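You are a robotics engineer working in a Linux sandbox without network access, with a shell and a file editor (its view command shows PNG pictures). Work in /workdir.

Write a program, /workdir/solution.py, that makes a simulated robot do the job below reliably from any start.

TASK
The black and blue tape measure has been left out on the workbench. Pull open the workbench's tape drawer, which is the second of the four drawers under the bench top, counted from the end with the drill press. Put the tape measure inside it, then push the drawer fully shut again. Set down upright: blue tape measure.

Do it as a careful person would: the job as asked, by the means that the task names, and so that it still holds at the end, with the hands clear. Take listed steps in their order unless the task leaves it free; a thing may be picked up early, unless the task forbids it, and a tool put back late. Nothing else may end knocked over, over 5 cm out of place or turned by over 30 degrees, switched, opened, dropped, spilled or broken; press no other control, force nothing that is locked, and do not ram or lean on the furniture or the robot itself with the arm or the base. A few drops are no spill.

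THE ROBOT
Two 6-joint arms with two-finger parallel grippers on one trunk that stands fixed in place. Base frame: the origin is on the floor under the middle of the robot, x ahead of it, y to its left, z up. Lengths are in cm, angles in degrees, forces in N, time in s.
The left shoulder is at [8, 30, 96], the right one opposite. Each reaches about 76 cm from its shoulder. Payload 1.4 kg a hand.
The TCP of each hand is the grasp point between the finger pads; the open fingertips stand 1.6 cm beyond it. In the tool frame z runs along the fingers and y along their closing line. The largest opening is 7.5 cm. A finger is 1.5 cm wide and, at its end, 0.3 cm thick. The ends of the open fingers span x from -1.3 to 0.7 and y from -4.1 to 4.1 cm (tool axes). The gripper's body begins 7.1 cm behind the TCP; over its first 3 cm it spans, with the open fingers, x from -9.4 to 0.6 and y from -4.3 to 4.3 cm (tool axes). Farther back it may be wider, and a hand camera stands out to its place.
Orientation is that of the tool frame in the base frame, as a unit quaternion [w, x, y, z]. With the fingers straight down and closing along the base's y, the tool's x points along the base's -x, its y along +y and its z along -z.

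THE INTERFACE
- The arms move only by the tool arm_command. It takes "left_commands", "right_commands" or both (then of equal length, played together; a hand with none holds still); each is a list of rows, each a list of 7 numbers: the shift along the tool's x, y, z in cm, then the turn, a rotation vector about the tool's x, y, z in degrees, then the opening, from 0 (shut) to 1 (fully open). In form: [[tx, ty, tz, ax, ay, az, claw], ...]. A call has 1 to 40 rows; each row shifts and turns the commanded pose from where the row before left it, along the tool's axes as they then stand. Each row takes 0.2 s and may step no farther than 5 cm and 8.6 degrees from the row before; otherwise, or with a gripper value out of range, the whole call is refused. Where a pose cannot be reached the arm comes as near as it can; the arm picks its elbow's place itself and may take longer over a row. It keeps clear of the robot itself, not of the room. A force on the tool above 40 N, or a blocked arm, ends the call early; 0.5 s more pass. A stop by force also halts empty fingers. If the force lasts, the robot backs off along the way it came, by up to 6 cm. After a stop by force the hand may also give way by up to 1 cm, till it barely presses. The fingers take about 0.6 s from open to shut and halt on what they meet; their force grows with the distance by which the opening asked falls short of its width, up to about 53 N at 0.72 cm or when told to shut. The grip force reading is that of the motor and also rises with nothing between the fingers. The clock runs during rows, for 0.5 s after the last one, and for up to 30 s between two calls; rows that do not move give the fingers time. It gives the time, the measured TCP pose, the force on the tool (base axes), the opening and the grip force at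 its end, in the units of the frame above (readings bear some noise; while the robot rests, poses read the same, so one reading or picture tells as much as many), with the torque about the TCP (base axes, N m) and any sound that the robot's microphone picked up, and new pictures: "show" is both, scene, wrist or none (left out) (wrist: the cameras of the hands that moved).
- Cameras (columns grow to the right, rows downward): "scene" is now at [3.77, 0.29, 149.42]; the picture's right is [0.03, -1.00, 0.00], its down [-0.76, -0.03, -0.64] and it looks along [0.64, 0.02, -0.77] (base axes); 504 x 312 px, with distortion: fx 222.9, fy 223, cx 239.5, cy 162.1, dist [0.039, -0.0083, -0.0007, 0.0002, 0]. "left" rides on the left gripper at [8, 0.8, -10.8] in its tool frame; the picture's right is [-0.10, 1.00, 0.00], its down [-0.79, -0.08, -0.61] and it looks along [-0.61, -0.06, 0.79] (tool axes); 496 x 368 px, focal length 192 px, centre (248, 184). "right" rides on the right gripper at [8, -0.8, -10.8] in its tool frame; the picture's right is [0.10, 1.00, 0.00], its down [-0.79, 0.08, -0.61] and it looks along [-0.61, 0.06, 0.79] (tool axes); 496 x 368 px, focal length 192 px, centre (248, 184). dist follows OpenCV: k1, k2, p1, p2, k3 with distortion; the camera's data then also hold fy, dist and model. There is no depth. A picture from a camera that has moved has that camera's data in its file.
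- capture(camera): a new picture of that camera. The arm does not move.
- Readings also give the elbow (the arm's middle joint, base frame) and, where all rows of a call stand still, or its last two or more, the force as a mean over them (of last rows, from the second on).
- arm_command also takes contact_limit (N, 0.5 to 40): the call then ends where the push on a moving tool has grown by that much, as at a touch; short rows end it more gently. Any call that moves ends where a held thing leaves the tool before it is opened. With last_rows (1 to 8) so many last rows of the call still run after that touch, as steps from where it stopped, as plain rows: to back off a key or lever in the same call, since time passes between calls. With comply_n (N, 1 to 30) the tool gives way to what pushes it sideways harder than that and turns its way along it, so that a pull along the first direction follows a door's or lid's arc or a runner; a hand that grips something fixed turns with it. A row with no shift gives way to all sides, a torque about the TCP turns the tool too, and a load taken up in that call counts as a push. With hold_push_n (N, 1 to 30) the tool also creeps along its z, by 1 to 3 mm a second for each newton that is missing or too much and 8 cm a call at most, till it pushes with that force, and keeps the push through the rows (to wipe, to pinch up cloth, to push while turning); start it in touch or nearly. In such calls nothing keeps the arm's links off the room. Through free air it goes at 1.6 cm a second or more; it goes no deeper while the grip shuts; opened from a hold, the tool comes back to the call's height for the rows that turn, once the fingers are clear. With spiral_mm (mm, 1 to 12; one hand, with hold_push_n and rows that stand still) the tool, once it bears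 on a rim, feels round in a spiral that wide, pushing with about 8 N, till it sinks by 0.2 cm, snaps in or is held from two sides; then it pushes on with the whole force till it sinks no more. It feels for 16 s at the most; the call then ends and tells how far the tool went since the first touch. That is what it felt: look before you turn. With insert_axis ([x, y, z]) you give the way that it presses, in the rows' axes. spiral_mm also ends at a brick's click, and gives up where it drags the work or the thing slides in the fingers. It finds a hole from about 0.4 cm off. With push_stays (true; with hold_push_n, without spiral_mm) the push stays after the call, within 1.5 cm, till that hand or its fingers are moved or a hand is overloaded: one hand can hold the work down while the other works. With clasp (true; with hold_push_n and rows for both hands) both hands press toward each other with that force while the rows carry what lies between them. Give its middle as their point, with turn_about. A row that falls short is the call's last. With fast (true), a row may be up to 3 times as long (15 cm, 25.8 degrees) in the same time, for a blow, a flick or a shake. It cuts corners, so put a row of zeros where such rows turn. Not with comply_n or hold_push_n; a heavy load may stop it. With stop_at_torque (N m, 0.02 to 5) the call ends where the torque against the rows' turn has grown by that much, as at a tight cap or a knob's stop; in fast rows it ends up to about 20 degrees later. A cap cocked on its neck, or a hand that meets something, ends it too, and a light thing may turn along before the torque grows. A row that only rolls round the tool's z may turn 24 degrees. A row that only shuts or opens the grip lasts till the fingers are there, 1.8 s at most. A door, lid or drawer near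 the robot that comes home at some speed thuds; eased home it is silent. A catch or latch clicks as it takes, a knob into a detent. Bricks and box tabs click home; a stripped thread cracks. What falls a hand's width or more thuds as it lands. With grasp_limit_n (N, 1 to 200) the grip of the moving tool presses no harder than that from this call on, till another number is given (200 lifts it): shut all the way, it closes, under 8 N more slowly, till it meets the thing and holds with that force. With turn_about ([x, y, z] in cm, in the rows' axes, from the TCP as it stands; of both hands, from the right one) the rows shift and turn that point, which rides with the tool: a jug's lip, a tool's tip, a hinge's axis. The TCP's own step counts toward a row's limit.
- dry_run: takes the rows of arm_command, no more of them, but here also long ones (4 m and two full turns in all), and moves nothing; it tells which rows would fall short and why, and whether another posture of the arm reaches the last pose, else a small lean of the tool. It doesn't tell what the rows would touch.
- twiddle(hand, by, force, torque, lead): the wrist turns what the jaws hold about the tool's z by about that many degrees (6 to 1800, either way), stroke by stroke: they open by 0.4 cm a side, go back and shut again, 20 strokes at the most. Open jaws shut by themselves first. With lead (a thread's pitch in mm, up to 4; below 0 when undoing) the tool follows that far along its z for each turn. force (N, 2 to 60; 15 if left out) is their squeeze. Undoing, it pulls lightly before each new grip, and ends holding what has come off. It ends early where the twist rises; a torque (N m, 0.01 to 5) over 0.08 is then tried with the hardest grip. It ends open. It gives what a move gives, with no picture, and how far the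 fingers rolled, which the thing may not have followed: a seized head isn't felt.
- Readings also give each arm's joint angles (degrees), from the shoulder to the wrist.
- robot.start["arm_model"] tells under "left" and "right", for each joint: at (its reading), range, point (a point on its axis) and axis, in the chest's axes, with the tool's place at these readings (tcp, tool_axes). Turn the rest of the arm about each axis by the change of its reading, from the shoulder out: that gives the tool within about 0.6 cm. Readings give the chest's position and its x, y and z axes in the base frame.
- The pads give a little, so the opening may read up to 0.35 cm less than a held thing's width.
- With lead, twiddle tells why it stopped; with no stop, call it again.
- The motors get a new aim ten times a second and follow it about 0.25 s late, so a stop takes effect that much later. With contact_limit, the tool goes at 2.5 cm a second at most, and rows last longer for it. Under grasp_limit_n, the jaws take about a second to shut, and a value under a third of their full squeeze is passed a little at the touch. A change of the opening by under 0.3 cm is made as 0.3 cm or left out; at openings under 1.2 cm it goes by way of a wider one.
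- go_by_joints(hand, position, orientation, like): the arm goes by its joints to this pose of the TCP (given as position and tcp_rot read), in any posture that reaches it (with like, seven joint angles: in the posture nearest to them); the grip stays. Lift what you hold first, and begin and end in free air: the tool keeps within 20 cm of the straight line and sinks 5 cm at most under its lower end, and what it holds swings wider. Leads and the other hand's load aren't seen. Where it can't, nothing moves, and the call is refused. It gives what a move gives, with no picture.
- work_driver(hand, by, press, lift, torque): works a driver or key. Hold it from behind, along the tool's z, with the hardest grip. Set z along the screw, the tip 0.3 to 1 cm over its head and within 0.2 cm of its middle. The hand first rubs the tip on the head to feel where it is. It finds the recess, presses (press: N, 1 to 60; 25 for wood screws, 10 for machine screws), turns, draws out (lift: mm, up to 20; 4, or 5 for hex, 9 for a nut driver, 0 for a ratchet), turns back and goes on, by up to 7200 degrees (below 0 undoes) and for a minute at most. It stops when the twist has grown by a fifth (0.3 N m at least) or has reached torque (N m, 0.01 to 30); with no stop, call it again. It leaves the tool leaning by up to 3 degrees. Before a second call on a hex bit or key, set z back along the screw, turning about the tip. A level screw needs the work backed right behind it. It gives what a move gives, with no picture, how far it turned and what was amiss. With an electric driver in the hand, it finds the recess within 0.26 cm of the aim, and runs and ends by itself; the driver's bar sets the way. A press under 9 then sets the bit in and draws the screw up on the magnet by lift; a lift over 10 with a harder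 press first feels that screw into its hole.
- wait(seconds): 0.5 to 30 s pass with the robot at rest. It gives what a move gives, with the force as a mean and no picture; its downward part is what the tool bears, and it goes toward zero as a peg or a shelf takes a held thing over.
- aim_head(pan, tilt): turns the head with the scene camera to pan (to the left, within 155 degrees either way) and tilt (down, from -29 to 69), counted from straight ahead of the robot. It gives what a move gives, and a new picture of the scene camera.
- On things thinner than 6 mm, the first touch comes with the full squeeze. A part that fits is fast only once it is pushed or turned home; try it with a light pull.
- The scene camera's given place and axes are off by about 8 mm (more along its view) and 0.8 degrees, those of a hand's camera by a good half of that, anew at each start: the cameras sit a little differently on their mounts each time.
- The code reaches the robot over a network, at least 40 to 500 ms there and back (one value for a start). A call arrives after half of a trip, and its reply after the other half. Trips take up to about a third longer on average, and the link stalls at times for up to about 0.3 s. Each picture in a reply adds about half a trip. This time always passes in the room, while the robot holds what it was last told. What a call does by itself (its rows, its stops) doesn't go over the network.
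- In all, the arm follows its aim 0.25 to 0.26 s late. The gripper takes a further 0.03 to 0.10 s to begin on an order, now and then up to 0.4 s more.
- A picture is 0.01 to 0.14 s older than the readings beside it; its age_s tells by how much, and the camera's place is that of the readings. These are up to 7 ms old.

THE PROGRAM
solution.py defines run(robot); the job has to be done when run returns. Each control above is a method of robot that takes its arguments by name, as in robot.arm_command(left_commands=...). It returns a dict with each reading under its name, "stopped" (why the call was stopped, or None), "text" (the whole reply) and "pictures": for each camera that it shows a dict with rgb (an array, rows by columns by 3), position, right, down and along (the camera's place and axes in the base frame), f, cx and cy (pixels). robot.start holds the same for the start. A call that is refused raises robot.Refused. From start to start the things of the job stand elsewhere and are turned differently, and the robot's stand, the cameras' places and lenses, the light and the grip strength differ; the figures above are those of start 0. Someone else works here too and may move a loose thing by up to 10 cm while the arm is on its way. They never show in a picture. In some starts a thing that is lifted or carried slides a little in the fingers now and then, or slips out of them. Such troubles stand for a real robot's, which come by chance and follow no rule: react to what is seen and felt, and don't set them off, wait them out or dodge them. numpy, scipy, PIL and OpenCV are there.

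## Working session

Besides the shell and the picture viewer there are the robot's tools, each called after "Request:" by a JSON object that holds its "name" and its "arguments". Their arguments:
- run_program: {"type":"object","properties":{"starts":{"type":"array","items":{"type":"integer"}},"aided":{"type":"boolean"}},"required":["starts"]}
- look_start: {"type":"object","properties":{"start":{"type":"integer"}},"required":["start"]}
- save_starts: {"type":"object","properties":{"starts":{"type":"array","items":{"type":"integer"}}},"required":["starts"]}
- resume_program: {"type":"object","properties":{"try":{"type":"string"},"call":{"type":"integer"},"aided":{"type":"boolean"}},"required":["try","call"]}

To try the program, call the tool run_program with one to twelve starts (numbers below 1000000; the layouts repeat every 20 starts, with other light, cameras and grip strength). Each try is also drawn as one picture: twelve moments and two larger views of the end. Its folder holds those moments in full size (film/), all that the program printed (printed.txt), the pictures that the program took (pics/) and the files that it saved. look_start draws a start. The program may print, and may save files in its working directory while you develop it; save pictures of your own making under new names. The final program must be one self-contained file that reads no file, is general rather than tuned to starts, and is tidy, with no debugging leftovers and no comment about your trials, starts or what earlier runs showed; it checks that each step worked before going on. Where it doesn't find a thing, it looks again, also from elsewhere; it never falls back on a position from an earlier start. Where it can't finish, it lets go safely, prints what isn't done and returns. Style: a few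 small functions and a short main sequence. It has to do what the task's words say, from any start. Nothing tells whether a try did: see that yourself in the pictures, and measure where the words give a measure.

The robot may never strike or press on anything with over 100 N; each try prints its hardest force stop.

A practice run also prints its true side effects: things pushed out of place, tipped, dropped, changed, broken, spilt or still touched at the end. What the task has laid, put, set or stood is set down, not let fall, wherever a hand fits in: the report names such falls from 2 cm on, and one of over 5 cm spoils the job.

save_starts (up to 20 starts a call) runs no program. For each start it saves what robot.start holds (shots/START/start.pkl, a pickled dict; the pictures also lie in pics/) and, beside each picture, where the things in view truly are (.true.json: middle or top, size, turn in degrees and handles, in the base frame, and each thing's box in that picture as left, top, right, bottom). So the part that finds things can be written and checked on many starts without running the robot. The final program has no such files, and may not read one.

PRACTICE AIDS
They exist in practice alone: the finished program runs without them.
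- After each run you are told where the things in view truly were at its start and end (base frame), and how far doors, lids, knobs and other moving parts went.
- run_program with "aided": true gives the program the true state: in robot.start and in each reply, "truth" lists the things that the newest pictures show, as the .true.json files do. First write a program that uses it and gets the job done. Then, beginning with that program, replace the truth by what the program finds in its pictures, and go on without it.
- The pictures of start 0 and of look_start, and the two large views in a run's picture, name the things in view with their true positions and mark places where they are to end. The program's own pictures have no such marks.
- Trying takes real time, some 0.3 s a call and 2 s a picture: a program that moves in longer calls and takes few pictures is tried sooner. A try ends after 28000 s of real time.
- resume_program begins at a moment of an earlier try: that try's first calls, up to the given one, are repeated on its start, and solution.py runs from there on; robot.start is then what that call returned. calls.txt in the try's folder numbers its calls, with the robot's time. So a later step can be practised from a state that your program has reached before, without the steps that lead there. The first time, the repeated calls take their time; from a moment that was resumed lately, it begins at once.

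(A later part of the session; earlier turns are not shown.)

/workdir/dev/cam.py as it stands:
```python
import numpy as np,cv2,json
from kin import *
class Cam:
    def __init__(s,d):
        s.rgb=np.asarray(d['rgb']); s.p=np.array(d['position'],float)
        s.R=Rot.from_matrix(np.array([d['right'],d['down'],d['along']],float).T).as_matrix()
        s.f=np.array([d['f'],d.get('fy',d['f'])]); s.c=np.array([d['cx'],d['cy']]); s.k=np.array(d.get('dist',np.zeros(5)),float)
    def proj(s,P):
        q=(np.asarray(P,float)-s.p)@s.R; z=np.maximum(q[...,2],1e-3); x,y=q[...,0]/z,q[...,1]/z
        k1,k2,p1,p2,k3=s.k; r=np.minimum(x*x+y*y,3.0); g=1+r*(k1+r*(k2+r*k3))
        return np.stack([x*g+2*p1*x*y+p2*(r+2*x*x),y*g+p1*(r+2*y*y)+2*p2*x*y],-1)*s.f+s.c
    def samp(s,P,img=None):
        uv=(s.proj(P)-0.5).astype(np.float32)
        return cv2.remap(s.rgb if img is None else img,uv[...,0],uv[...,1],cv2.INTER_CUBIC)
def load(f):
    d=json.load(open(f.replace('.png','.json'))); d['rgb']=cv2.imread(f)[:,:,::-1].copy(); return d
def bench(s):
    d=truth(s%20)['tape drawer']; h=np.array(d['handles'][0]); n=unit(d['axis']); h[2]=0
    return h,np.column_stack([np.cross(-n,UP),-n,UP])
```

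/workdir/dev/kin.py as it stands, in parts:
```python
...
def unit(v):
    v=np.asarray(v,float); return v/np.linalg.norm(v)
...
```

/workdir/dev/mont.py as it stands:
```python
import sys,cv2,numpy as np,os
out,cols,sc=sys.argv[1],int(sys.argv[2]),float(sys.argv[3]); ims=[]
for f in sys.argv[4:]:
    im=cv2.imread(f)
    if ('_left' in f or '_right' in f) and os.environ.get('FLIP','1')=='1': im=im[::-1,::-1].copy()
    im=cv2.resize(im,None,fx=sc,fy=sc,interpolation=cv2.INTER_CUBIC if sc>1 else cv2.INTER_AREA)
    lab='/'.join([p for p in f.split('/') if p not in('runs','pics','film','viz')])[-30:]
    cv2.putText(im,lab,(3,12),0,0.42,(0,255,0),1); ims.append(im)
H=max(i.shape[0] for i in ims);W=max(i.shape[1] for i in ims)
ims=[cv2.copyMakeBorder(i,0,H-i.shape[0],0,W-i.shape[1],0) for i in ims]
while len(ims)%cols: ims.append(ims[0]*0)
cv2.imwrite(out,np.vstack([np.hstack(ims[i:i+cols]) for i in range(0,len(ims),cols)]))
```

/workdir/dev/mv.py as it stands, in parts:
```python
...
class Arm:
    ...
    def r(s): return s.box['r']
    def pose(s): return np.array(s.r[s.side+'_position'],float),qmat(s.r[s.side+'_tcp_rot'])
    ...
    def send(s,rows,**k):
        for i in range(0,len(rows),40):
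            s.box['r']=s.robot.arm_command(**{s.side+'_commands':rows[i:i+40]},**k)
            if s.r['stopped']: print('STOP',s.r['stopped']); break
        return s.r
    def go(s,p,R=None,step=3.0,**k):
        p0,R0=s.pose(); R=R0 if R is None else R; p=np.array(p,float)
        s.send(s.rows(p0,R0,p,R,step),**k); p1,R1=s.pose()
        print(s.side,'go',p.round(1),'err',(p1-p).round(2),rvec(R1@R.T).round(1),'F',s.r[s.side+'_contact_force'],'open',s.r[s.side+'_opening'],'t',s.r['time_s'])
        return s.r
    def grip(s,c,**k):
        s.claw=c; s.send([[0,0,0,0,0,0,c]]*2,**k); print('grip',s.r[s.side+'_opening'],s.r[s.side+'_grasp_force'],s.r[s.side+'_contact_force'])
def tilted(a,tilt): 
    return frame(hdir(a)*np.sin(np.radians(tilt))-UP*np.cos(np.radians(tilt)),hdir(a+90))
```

View /workdir/viz/a.png

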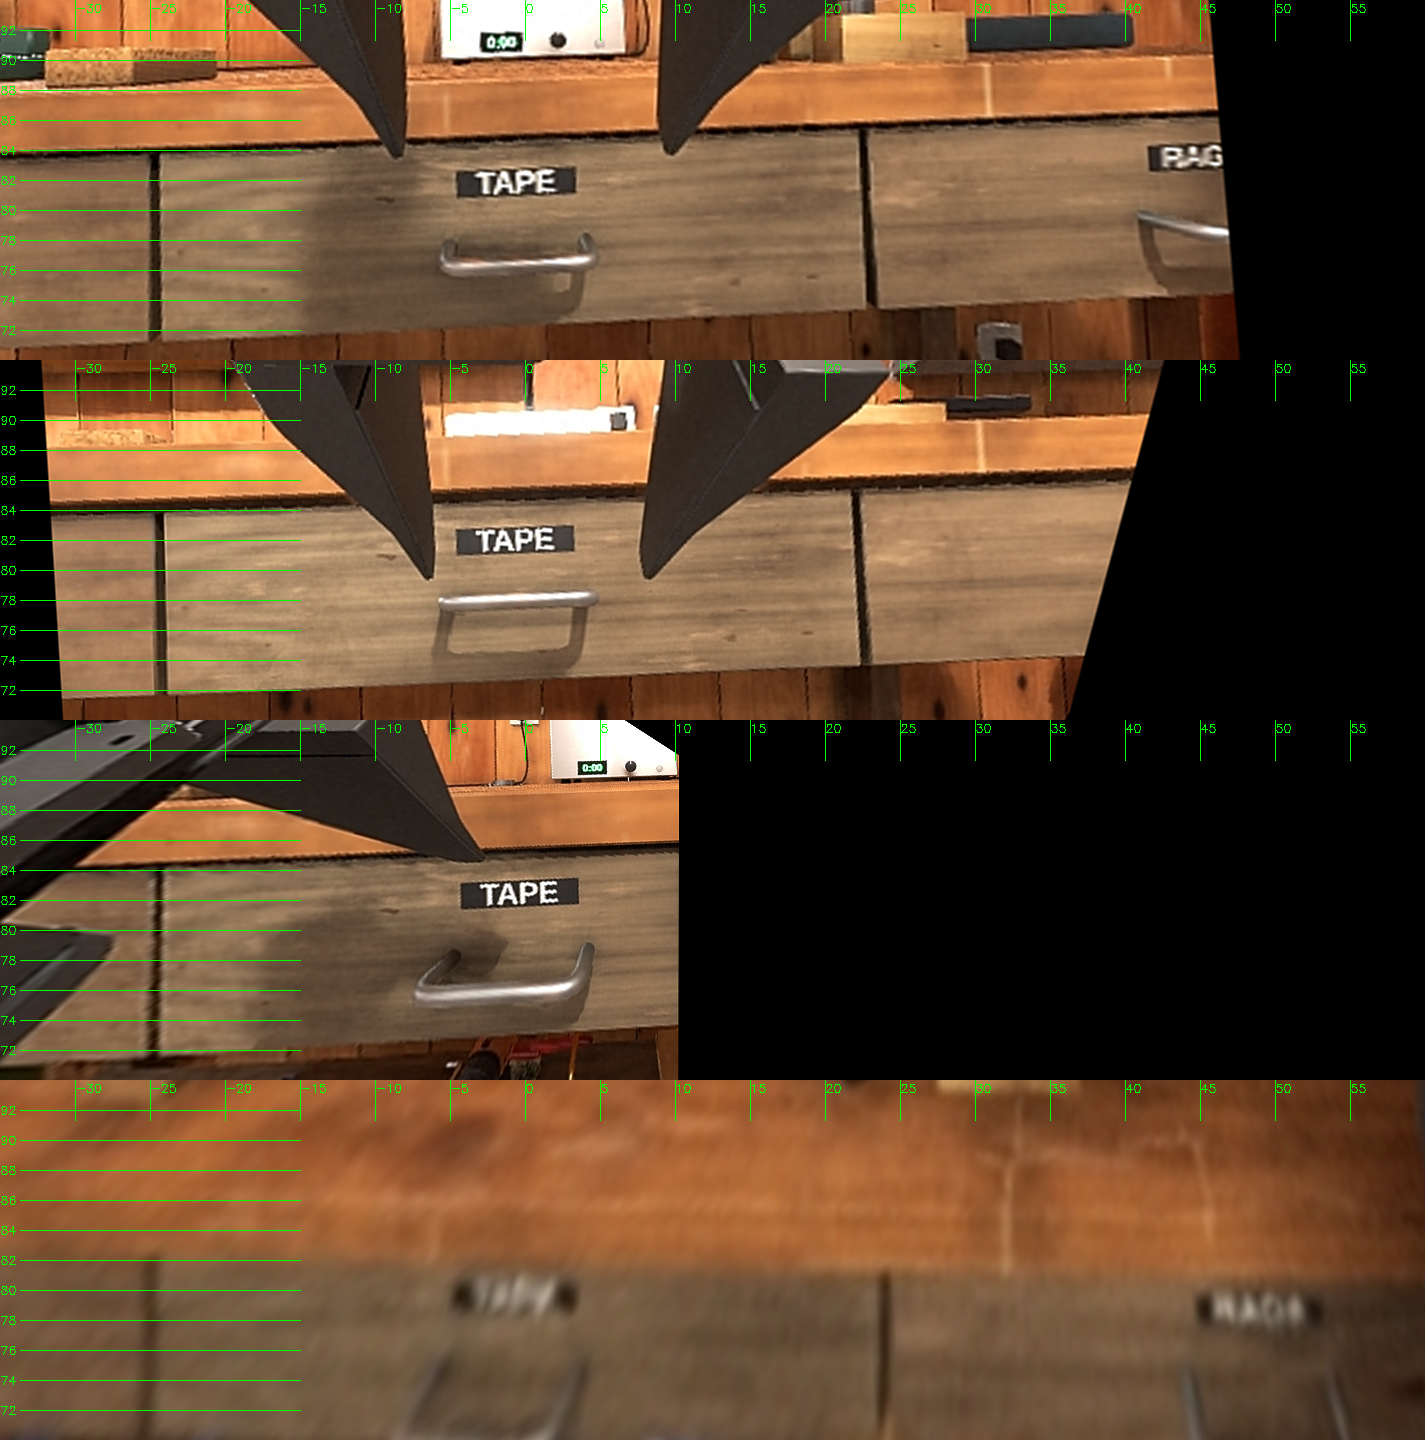

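```bash
cd /workdir; cat > solution.py <<'E'
import sys; sys.path.insert(0,'/workdir/dev')
from mv import *
def run(robot):
    box={'r':robot.start}; L=Arm(robot,'left',box); Rr=Arm(robot,'right',box)
    T={t['name']:t for t in robot.start['truth']}
    h=np.array(T['tape drawer']['handles'][0]); n=unit(T['tape drawer']['axis']); tp=np.array(T['tape measure']['centre'])
    p,R=Rr.pose()
    Rr.go(p+[0,0,12])
    R=tilted(0,25); g=tp+[0,0,1]
    Rr.go(g+[-4,0,11],R,show='wrist')
    Rr.go(g-R[:,2]*5,R,show='wrist')
    Rr.go(g,R,show='wrist',step=1)
    Rr.grip(0,show='wrist')
    Rr.go(g+[0,0,6],R,show='wrist')
    print([t for t in Rr.r['truth'] if t['name']=='tape measure'])
    Rr.go([42,-12,102],tilted(0,25))
    L.go([40,2,96],tilted(-80,50),show='wrist')
    print([t for t in L.r['truth'] if t['name']=='tape measure']); print(Rr.pose())
    Rr.go([42,-12,102],tilted(45,25)); robot.capture(camera='left')
    Rr.go([42,-12,102],tilted(88,25)); robot.capture(camera='left')
    Rr.go([42,-12,102],tilted(0,25))
    Rr.go(g+[0,0,6],R)
    Rr.go(g+[0,0,1.5],R)
    for i in range(9):
        Rr.send([[*map(float,R.T@[0,0,-0.4]),0,0,0,0],[0]*7,[0]*7]); print(Rr.r['right_position'],Rr.r['right_mean force'],Rr.r['right_ft_torque'])
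    Rr.grip(1,show='wrist')
    Rr.go(g+[-4,0,11],R,show='wrist')
E
```

```text
(no output)
```

Request:
{"name": "run_program", "arguments": {"starts": [0], "aided": true}}

```text
start 0: the program ran to its end; ended at 48 s after 26 calls; force stops 0; side effects: none; picture: runs/005_start0/film.png
truly, at the start (base frame, cm): tape drawer middle [71.9, -23.5, 77.7], slid to 0.0 (shut 0.0, open 33.0); tape measure middle [51.4, -29.0, 93.3], turned -180.0 degrees; pine block middle [41.4, -37.1, 91.9], turned -135.0 degrees; pine block middle [46.3, -42.1, 91.9], turned -135.0 degrees; pine block middle [51.3, -47.0, 91.9], turned -135.0 degrees; rag drawer middle [38.3, -57.0, 77.7], slid to 0.0 (shut 0.0, open 33.0)
truly, at the end (base frame, cm): tape drawer middle [71.9, -23.5, 77.7], slid to 0.0 (shut 0.0, open 33.0); tape measure middle [51.7, -28.8, 93.3], turned -177.0 degrees; pine block middle [41.4, -37.1, 91.9], turned -135.0 degrees; pine block middle [46.3, -42.1, 91.9], turned -135.0 degrees; pine block middle [51.3, -47.0, 91.9], turned -135.0 degrees; ultrasonic bath power button middle [75.1, -46.0, 92.6], slid to -0.0 (shut 0.0, open 0.2); ultrasonic bath timer knob middle [79.0, -41.3, 93.2], turned to 0.0 degrees (shut 0.0, open 270.0); chuck guard middle [36.1, -61.5, 117.5], turned to 100.0 degrees (shut 0.0, open 100.0); rag drawer middle [38.3, -57.0, 77.7], slid to 0.0 (shut 0.0, open 33.0); bath lid middle [88.2, -45.8, 109.6], turned -135.0 degrees; ultrasonic bath middle [88.2, -45.8, 99.0], turned -135.0 degrees
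truly, parts that move: tape drawer slides from 0 (shut) to 330 (open) mm: 0 at the start, 0 to 0 on the way, 0 at the end; rag drawer slides from 0 (shut) to 330 (open) mm: 0 at the start, 0 to 0 on the way, 0 at the end; ultrasonic bath power button slides from 0 (shut) to 2 (open) mm: -0 at the start, -0 to -0 on the way, -0 at the end; ultrasonic bath timer knob turns from 0 (shut) to 270 (open) degrees: 0 at the start, 0 to 0 on the way, 0 at the end; chuck guard turns from 0 (shut) to 100 (open) degrees: 100 at the start, 100 to 100 on the way, 100 at the end
right go [ 30.  -24.4 100.5] err [ 0.   -0.03 -0.33] [-0.1  0.7  0. ] F [-2.9, -0.9, -2.4] open 7.5 t 1.6
right go [ 47.4 -29.  105.3] err [-0.47  0.29  0.55] [ 0.1 -0.2 -0.1] F [-3.6, 0.8, -3.5] open 7.5 t 3.8
right go [ 49.3 -29.   98.8] err [ 0.42 -0.05  0.59] [ 0.  -1.1 -0.2] F [-2.3, -0.2, 0.6] open 7.5 t 5.5
right go [ 51.4 -29.   94.3] err [-0.18 -0.05 -0.1 ] [-0.   0.5  0.1] F [-0.6, 0.5, 1.2] open 7.5 t 7.8
grip 3.19 52.8 [2.5, -0.4, 3.3]
right go [ 51.4 -29.  100.3] err [-0.52 -0.09 -1.21] [-0.1  2.2  0.1] F [-10.4, 0.0, -6.7] open 3.19 t 11.4
[{'name': 'tape measure', 'centre': [50.9, -29.0, 98.2], 'size': [7.2, 3.2, 6.7], 'yaw': -178.0, 'tilt': 3, 'foot_top_z': [94.6, 101.7]}]
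right go [ 42. -12. 102.] err [ 0.06 -0.28 -1.12] [-0.8  1.5  0.4] F [3.8, 1.5, -1.6] open 3.19 t 14.0
left go [40.  2. 96.] err [-0.03  0.45 -0.04] [0.3 0.2 0.9] F [1.3, 0.6, 0.0] open 7.5 t 17.6
[{'name': 'tape measure', 'centre': [42.2, -12.5, 99.9], 'size': [7.2, 3.2, 6.7], 'yaw': -177.0, 'tilt': 3, 'foot_top_z': [96.4, 103.4]}]
(array([ 42.06, -12.26, 100.91]), array([[-0.91672783, -0.00734113,  0.39944487],
       [-0.01223656,  0.99987801, -0.00970685],
       [-0.39932488, -0.01378637, -0.91670583]]))
right go [ 42. -12. 102.] err [-0.13  0.01 -0.01] [-0.3 -0.2 -0.4] F [-1.2, 1.0, -4.7] open 3.19 t 20.1
right go [ 42. -12. 102.] err [ 0.12 -0.13  0.93] [ 0.3 -1.6 -0. ] F [-8.5, -1.8, -7.2] open 3.19 t 23.0
right go [ 42. -12. 102.] err [-0.06  0.01  0.  ] [0.5 0.  0.2] F [-1.7, -2.0, -3.5] open 3.19 t 27.0
right go [ 51.4 -29.  100.3] err [-0.05  0.23 -0.06] [ 0.3  0.3 -0.4] F [-7.2, 0.4, -6.2] open 3.19 t 29.2
right go [ 51.4 -29.   95.8] err [ 0.08  0.12 -0.32] [ 0.   1.  -0.1] F [8.4, 0.4, -1.0] open 3.19 t 30.5
[51.38, -28.88, 94.97] [4.33, 0.54, -1.2] [0.01, 0.04, -0.07]
[51.44, -28.88, 94.58] [5.35, 0.69, -0.91] [-0.01, 0.0, -0.04]
[51.6, -28.89, 94.4] [4.65, 0.71, 0.07] [-0.01, 0.05, -0.02]
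[51.84, -28.87, 94.35] [6.61, 0.71, 2.22] [0.01, 0.17, -0.06]
[51.82, -28.87, 94.34] [4.19, 0.22, 3.57] [0.01, 0.19, -0.05]
[51.81, -28.87, 94.33] [7.2, 0.8, 5.1] [0.0, 0.3, -0.03]
[51.79, -28.87, 94.33] [6.59, 0.53, 6.34] [0.01, 0.39, -0.05]
[51.77, -28.86, 94.34] [5.46, 0.43, 7.98] [0.03, 0.45, -0.06]
[51.76, -28.86, 94.33] [4.69, 0.57, 8.72] [0.07, 0.51, -0.05]
grip 7.48 0.0 [-2.0, -0.2, 1.5]
right go [ 47.4 -29.  105.3] err [ 0.38 -0.03 -1.14] [0.1 0.8 0.1] F [6.0, 0.5, 1.7] open 7.48 t 47.7
```

```bash
cd /workdir; P=runs/005_start0/pics; ls $P | grep png | tr '\n' ' '; python3 dev/mont.py viz/a.png 3 1.2 $(ls $P/*.png | grep -v 000_ | head -9)
```

```text
000_left.png 000_right.png 000_scene.png 002_right.png 003_right.png 005_right.png 006_right.png 007_right.png 010_left.png 013_left.png 016_left.png 032_right.png 033_right.png 
```

View /workdir/viz/a.png

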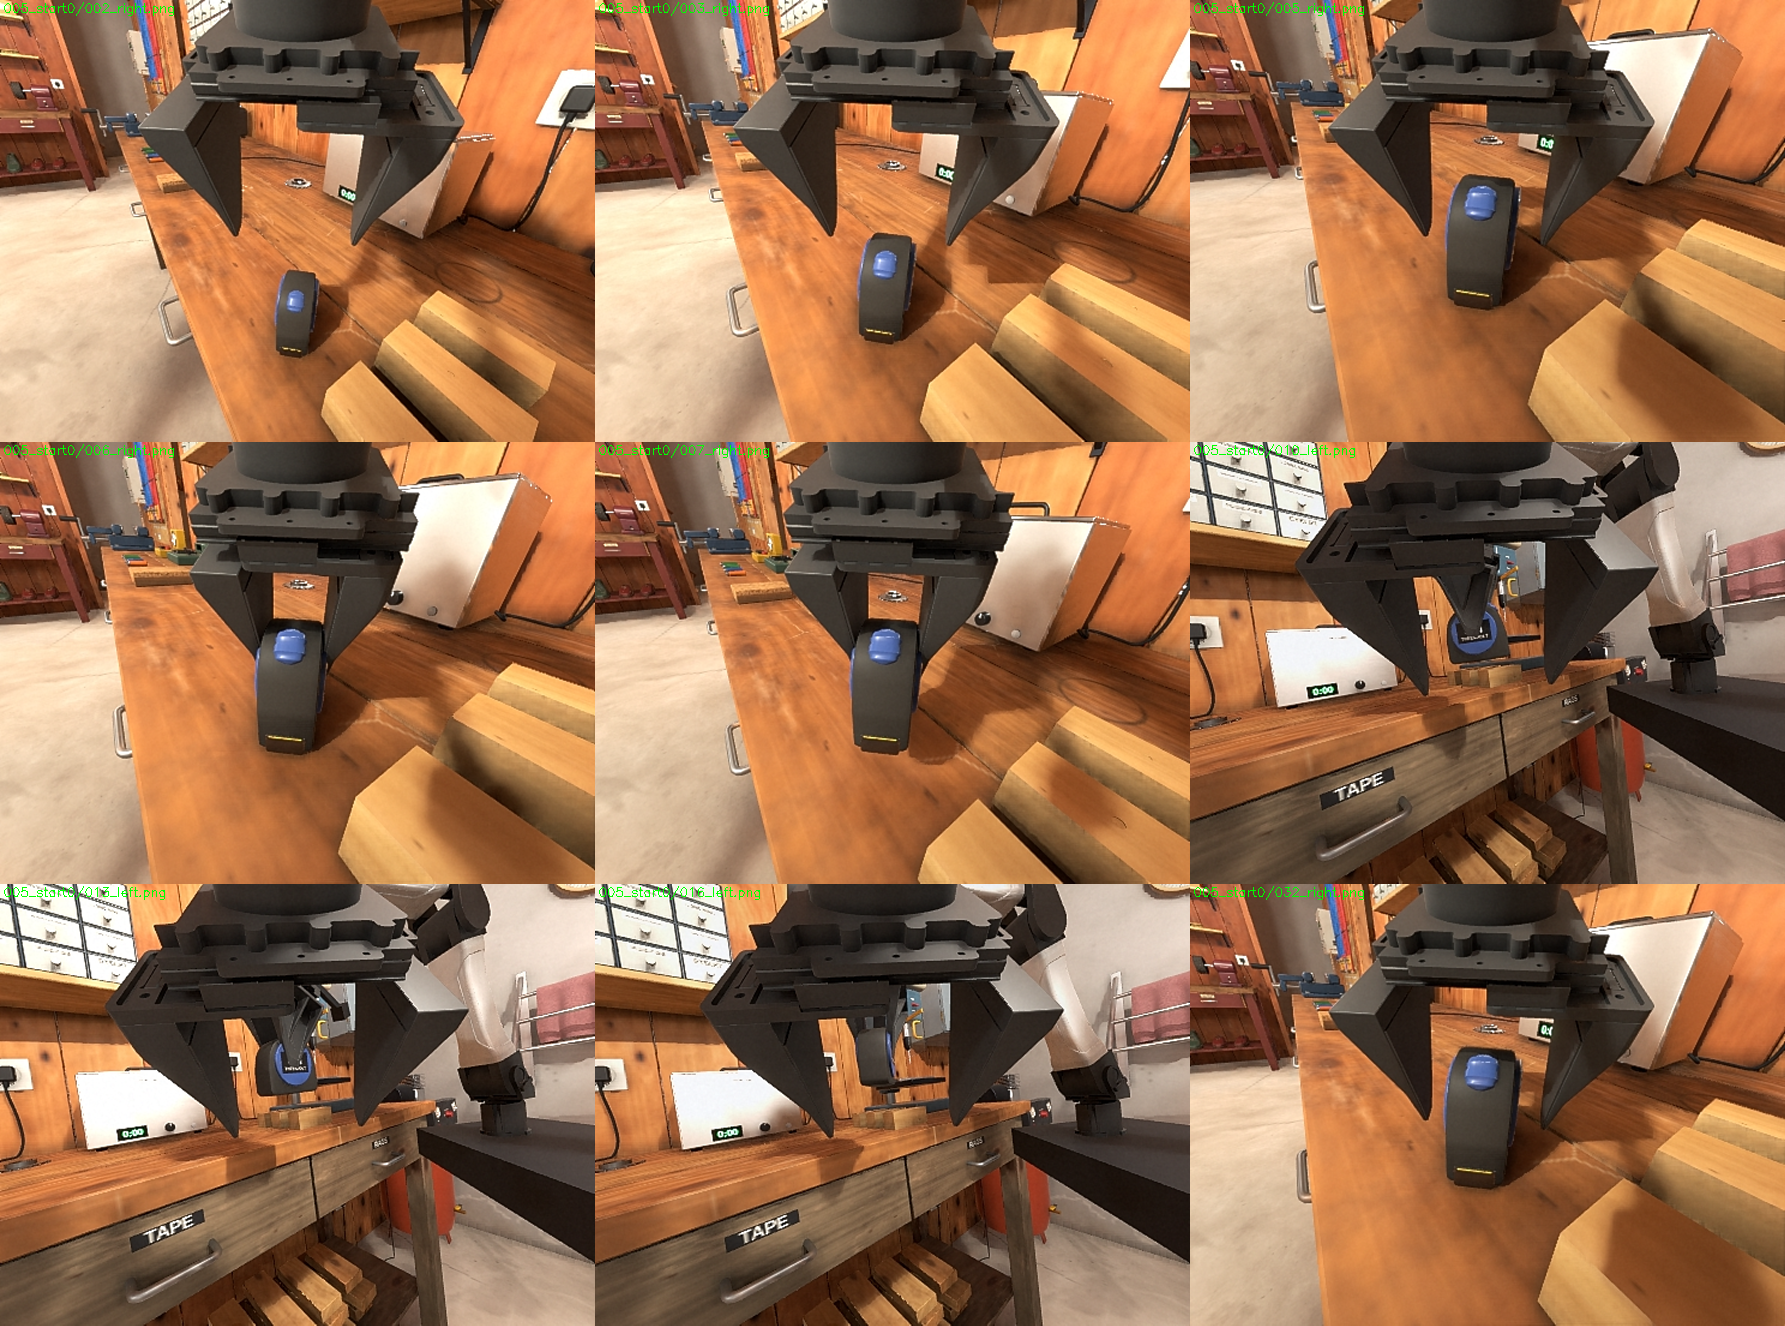

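```bash
cd /workdir; cat > solution.py <<'E'
import sys; sys.path.insert(0,'/workdir/dev')
from mv import *
def run(robot):
    box={'r':robot.start}; L=Arm(robot,'left',box); Rr=Arm(robot,'right',box)
    T={t['name']:t for t in robot.start['truth']}
    tp=np.array(T['tape measure']['centre'])
    p,R=Rr.pose()
    Rr.go(p+[0,0,12])
    R=tilted(0,25); g=tp+[0,0,1.5]
    Rr.go(g+[-4,0,11],R)
    Rr.go(g,R,step=1)
    Rr.grip(0)
    Rr.go(g+[0,0,6],R)
    Rr.go([40,-8,94],tilted(0,25))
    log=[]
    def shot(r):
        log.append(dict(pic=r['pictures']['left'],truth=r['truth'],R=Rr.pose(),L=L.pose()))
    shot(L.go([40,6,110],tilted(-88,70),show='wrist'))
    shot(L.go([36,3,102],tilted(-88,75),show='wrist'))
    Rr.go([36,-8,97],tilted(-45,25)); shot(robot.capture(camera='left'))
    Rr.go([36,-8,97],tilted(-88,0)); shot(robot.capture(camera='left'))
    Rr.grip(0)
    pickle.dump(log,open('log.pkl','wb'))
E
```

```text
(no output)
```

Request:
{"name": "run_program", "arguments": {"starts": [0], "aided": true}}

```text
start 0: the program ran to its end; ended at 26 s after 13 calls; force stops 0; side effects: tape measure is still touched; picture: runs/006_start0/film.png
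truly, at the start (base frame, cm): tape drawer middle [71.9, -23.5, 77.7], slid to 0.0 (shut 0.0, open 33.0); tape measure middle [51.4, -29.0, 93.3], turned -180.0 degrees; pine block middle [41.4, -37.1, 91.9], turned -135.0 degrees; pine block middle [46.3, -42.1, 91.9], turned -135.0 degrees; pine block middle [51.3, -47.0, 91.9], turned -135.0 degrees; rag drawer middle [38.3, -57.0, 77.7], slid to 0.0 (shut 0.0, open 33.0)
truly, at the end (base frame, cm): tape drawer middle [71.9, -23.5, 77.7], slid to 0.0 (shut 0.0, open 33.0); tape measure middle [36.0, -7.4, 94.7], turned 97.0 degrees; pine block middle [41.4, -37.1, 91.9], turned -135.0 degrees; pine block middle [46.3, -42.1, 91.9], turned -135.0 degrees; pine block middle [51.3, -47.0, 91.9], turned -135.0 degrees
truly, parts that move: tape drawer slides from 0 (shut) to 330 (open) mm: 0 at the start, 0 to 0 on the way, 0 at the end; rag drawer slides from 0 (shut) to 330 (open) mm: 0 at the start, 0 to 0 on the way, 0 at the end; ultrasonic bath timer knob turns from 0 (shut) to 270 (open) degrees: 0 at the start, 0 to 0 on the way, 0 at the end
right go [ 30.  -24.4 100.5] err [ 0.   -0.03 -0.33] [-0.1  0.7  0. ] F [-2.9, -0.9, -2.4] open 7.5 t 1.6
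right go [ 47.4 -29.  105.8] err [-0.42  0.28  0.56] [ 0.2 -0.7 -0.1] F [-8.5, 1.0, -7.7] open 7.5 t 3.8
right go [ 51.4 -29.   94.8] err [ 0.38 -0.15  0.62] [-0.2 -0.7 -0. ] F [4.7, 1.4, 2.3] open 7.5 t 7.3
grip 3.19 53.7 [-1.5, 1.4, 2.0]
right go [ 51.4 -29.  100.8] err [-0.35 -0.07 -1.16] [-0.1  2.   0.1] F [-4.9, 0.2, -5.1] open 3.19 t 10.4
right go [40. -8. 94.] err [ 0.1  -0.33 -0.22] [-0.6  0.5  0.5] F [-2.2, -3.0, -3.0] open 3.19 t 13.1
left go [ 40.   6. 110.] err [-0.16  0.35 -0.27] [0.4 0.8 0.7] F [-3.0, 0.9, -1.6] open 7.5 t 17.2
left go [ 36.   3. 102.] err [ 0.51 -0.22  0.12] [-0.4 -0.6 -0.8] F [4.0, 0.7, 1.3] open 7.5 t 19.0
right go [36. -8. 97.] err [ 0.02  0.08 -0.11] [ 0.4 -0.6 -0.1] F [-2.2, -4.5, -6.0] open 3.19 t 21.4
right go [36. -8. 97.] err [ 0.33 -0.2  -0.49] [-1.7 -0.1  0.8] F [6.0, 3.3, -0.9] open 3.19 t 24.3
grip 3.19 53.5 [3.8, 3.4, -1.1]
```

```bash
cd /workdir; ls runs/006_start0; cat > dev/t2.py <<'E'
import sys,pickle,glob; sys.path.insert(0,'dev')
from cam import *
log=pickle.load(open(glob.glob('runs/006_start0/**/log.pkl',recursive=True)[0],'rb')); ims=[]
for e in log[:2]:
    c=Cam(e['pic']); p,R=e['R']; print([t for t in e['truth'] if t['name']=='tape measure'],p)
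    k=24
    x,z=np.meshgrid(np.arange(16,-16,-1/k),np.arange(-22,9,1/k))
    im=c.samp(np.stack([x,x*0+1.5,z],-1)@R.T+p)[:,:,::-1].copy()
    im=(255*(im/255)**0.7).astype(np.uint8)
    for zz in range(-20,9,2): cv2.putText(im,str(zz),(0,(zz+22)*k+4),0,0.4,(0,255,0)); cv2.line(im,(20,(zz+22)*k),(40,(zz+22)*k),(0,255,0))
    for xx in range(-14,15,2): cv2.putText(im,str(xx),((16-xx)*k,12),0,0.4,(0,255,0)); cv2.line(im,((16-xx)*k,0),((16-xx)*k,20),(0,255,0))
    cv2.circle(im,(16*k,22*k),3,(0,0,255),-1); cv2.circle(im,(8*k,int(11.2*k)),3,(0,0,255),-1)
    ims.append(im)
top=np.hstack(ims)
bot=np.hstack([cv2.resize(e['pic']['rgb'][::-1,::-1,::-1],(top.shape[1]//2,570),interpolation=cv2.INTER_CUBIC) for e in log[2:]])
cv2.imwrite('viz/a.png',np.vstack([top,bot]))
E
python3 dev/t2.py
```

```text
calls.txt
film
film.png
log.pkl
pics
printed.txt
solution.py
[{'name': 'tape measure', 'centre': [40.0, -8.8, 91.9], 'size': [7.2, 3.2, 6.7], 'yaw': -176.0, 'tilt': 4, 'foot_top_z': [88.4, 95.4]}] [40.11 -8.36 93.79]
[{'name': 'tape measure', 'centre': [40.0, -8.8, 91.9], 'size': [7.2, 3.2, 6.7], 'yaw': -176.0, 'tilt': 4, 'foot_top_z': [88.4, 95.4]}] [40.11 -8.35 93.78]
```

View /workdir/viz/a.png

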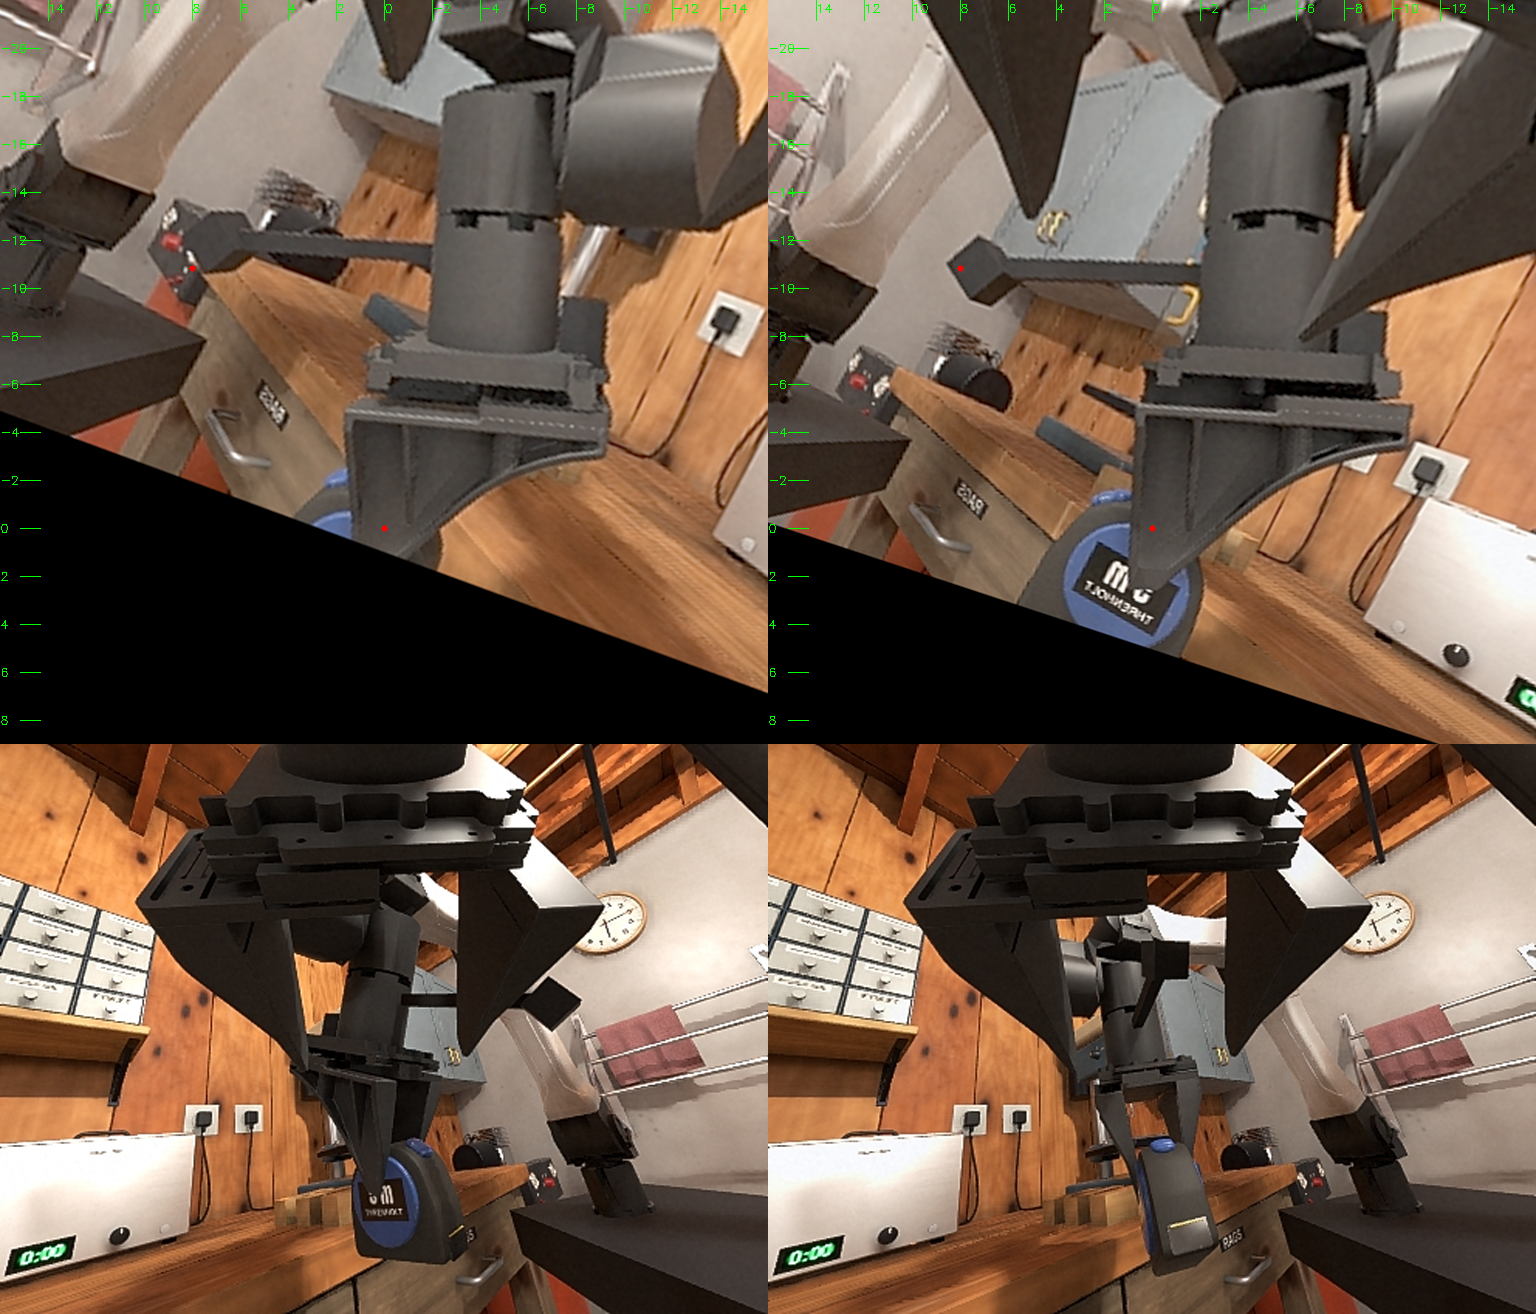

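```bash
cd /workdir; cat > dev/t3.py <<'E'
import sys,pickle,glob; sys.path.insert(0,'dev')
from cam import *
o,B=bench(0); k=9
def top(c,zz,o,B,ur,dr):
    u,d=np.meshgrid(np.arange(ur[0],ur[1],1/k),np.arange(dr[1],dr[0],-1/k))
    im=c.samp(np.stack([u,d,u*0+zz],-1)@B.T+o)[:,:,::-1].copy(); im=(255*(im/255)**0.7).astype(np.uint8)
    for dd in range(dr[0],dr[1],5): cv2.putText(im,str(dd),(0,(dr[1]-dd)*k+4),0,0.4,(0,255,0)); cv2.line(im,(20,(dr[1]-dd)*k),(40,(dr[1]-dd)*k),(0,255,0))
    for uu in range(ur[0],ur[1],5): cv2.putText(im,str(uu),((uu-ur[0])*k,12),0,0.4,(0,255,0)); cv2.line(im,((uu-ur[0])*k,0),((uu-ur[0])*k,20),(0,255,0))
    return im
a=[top(Cam(load(f'runs/004_start0/pics/{f}.png')),z,o,B,(-30,30),(-30,15)) for f,z in [('019_scene',84),('019_scene',75.4),('020_right',84)]]
c=Cam(load('shots/2/pics/000_scene.png')); Bc=np.array([[0,1,0],[-1,0,0],[0,0,1.]])
b=[top(c,89,np.zeros(3),Bc,(-55,65),(-20,25))]
c=Cam(load('runs/003_start0/pics/010_scene.png'))
c=Cam(load('shots/13/pics/000_scene.png')); o,B=bench(13)
b.append(top(c,90,o,B,(45,105),(-10,35)))
cv2.imwrite('viz/a.png',np.vstack([np.hstack(a),np.hstack(b)]))
E
python3 dev/t3.py
```

```text
(no output)
```

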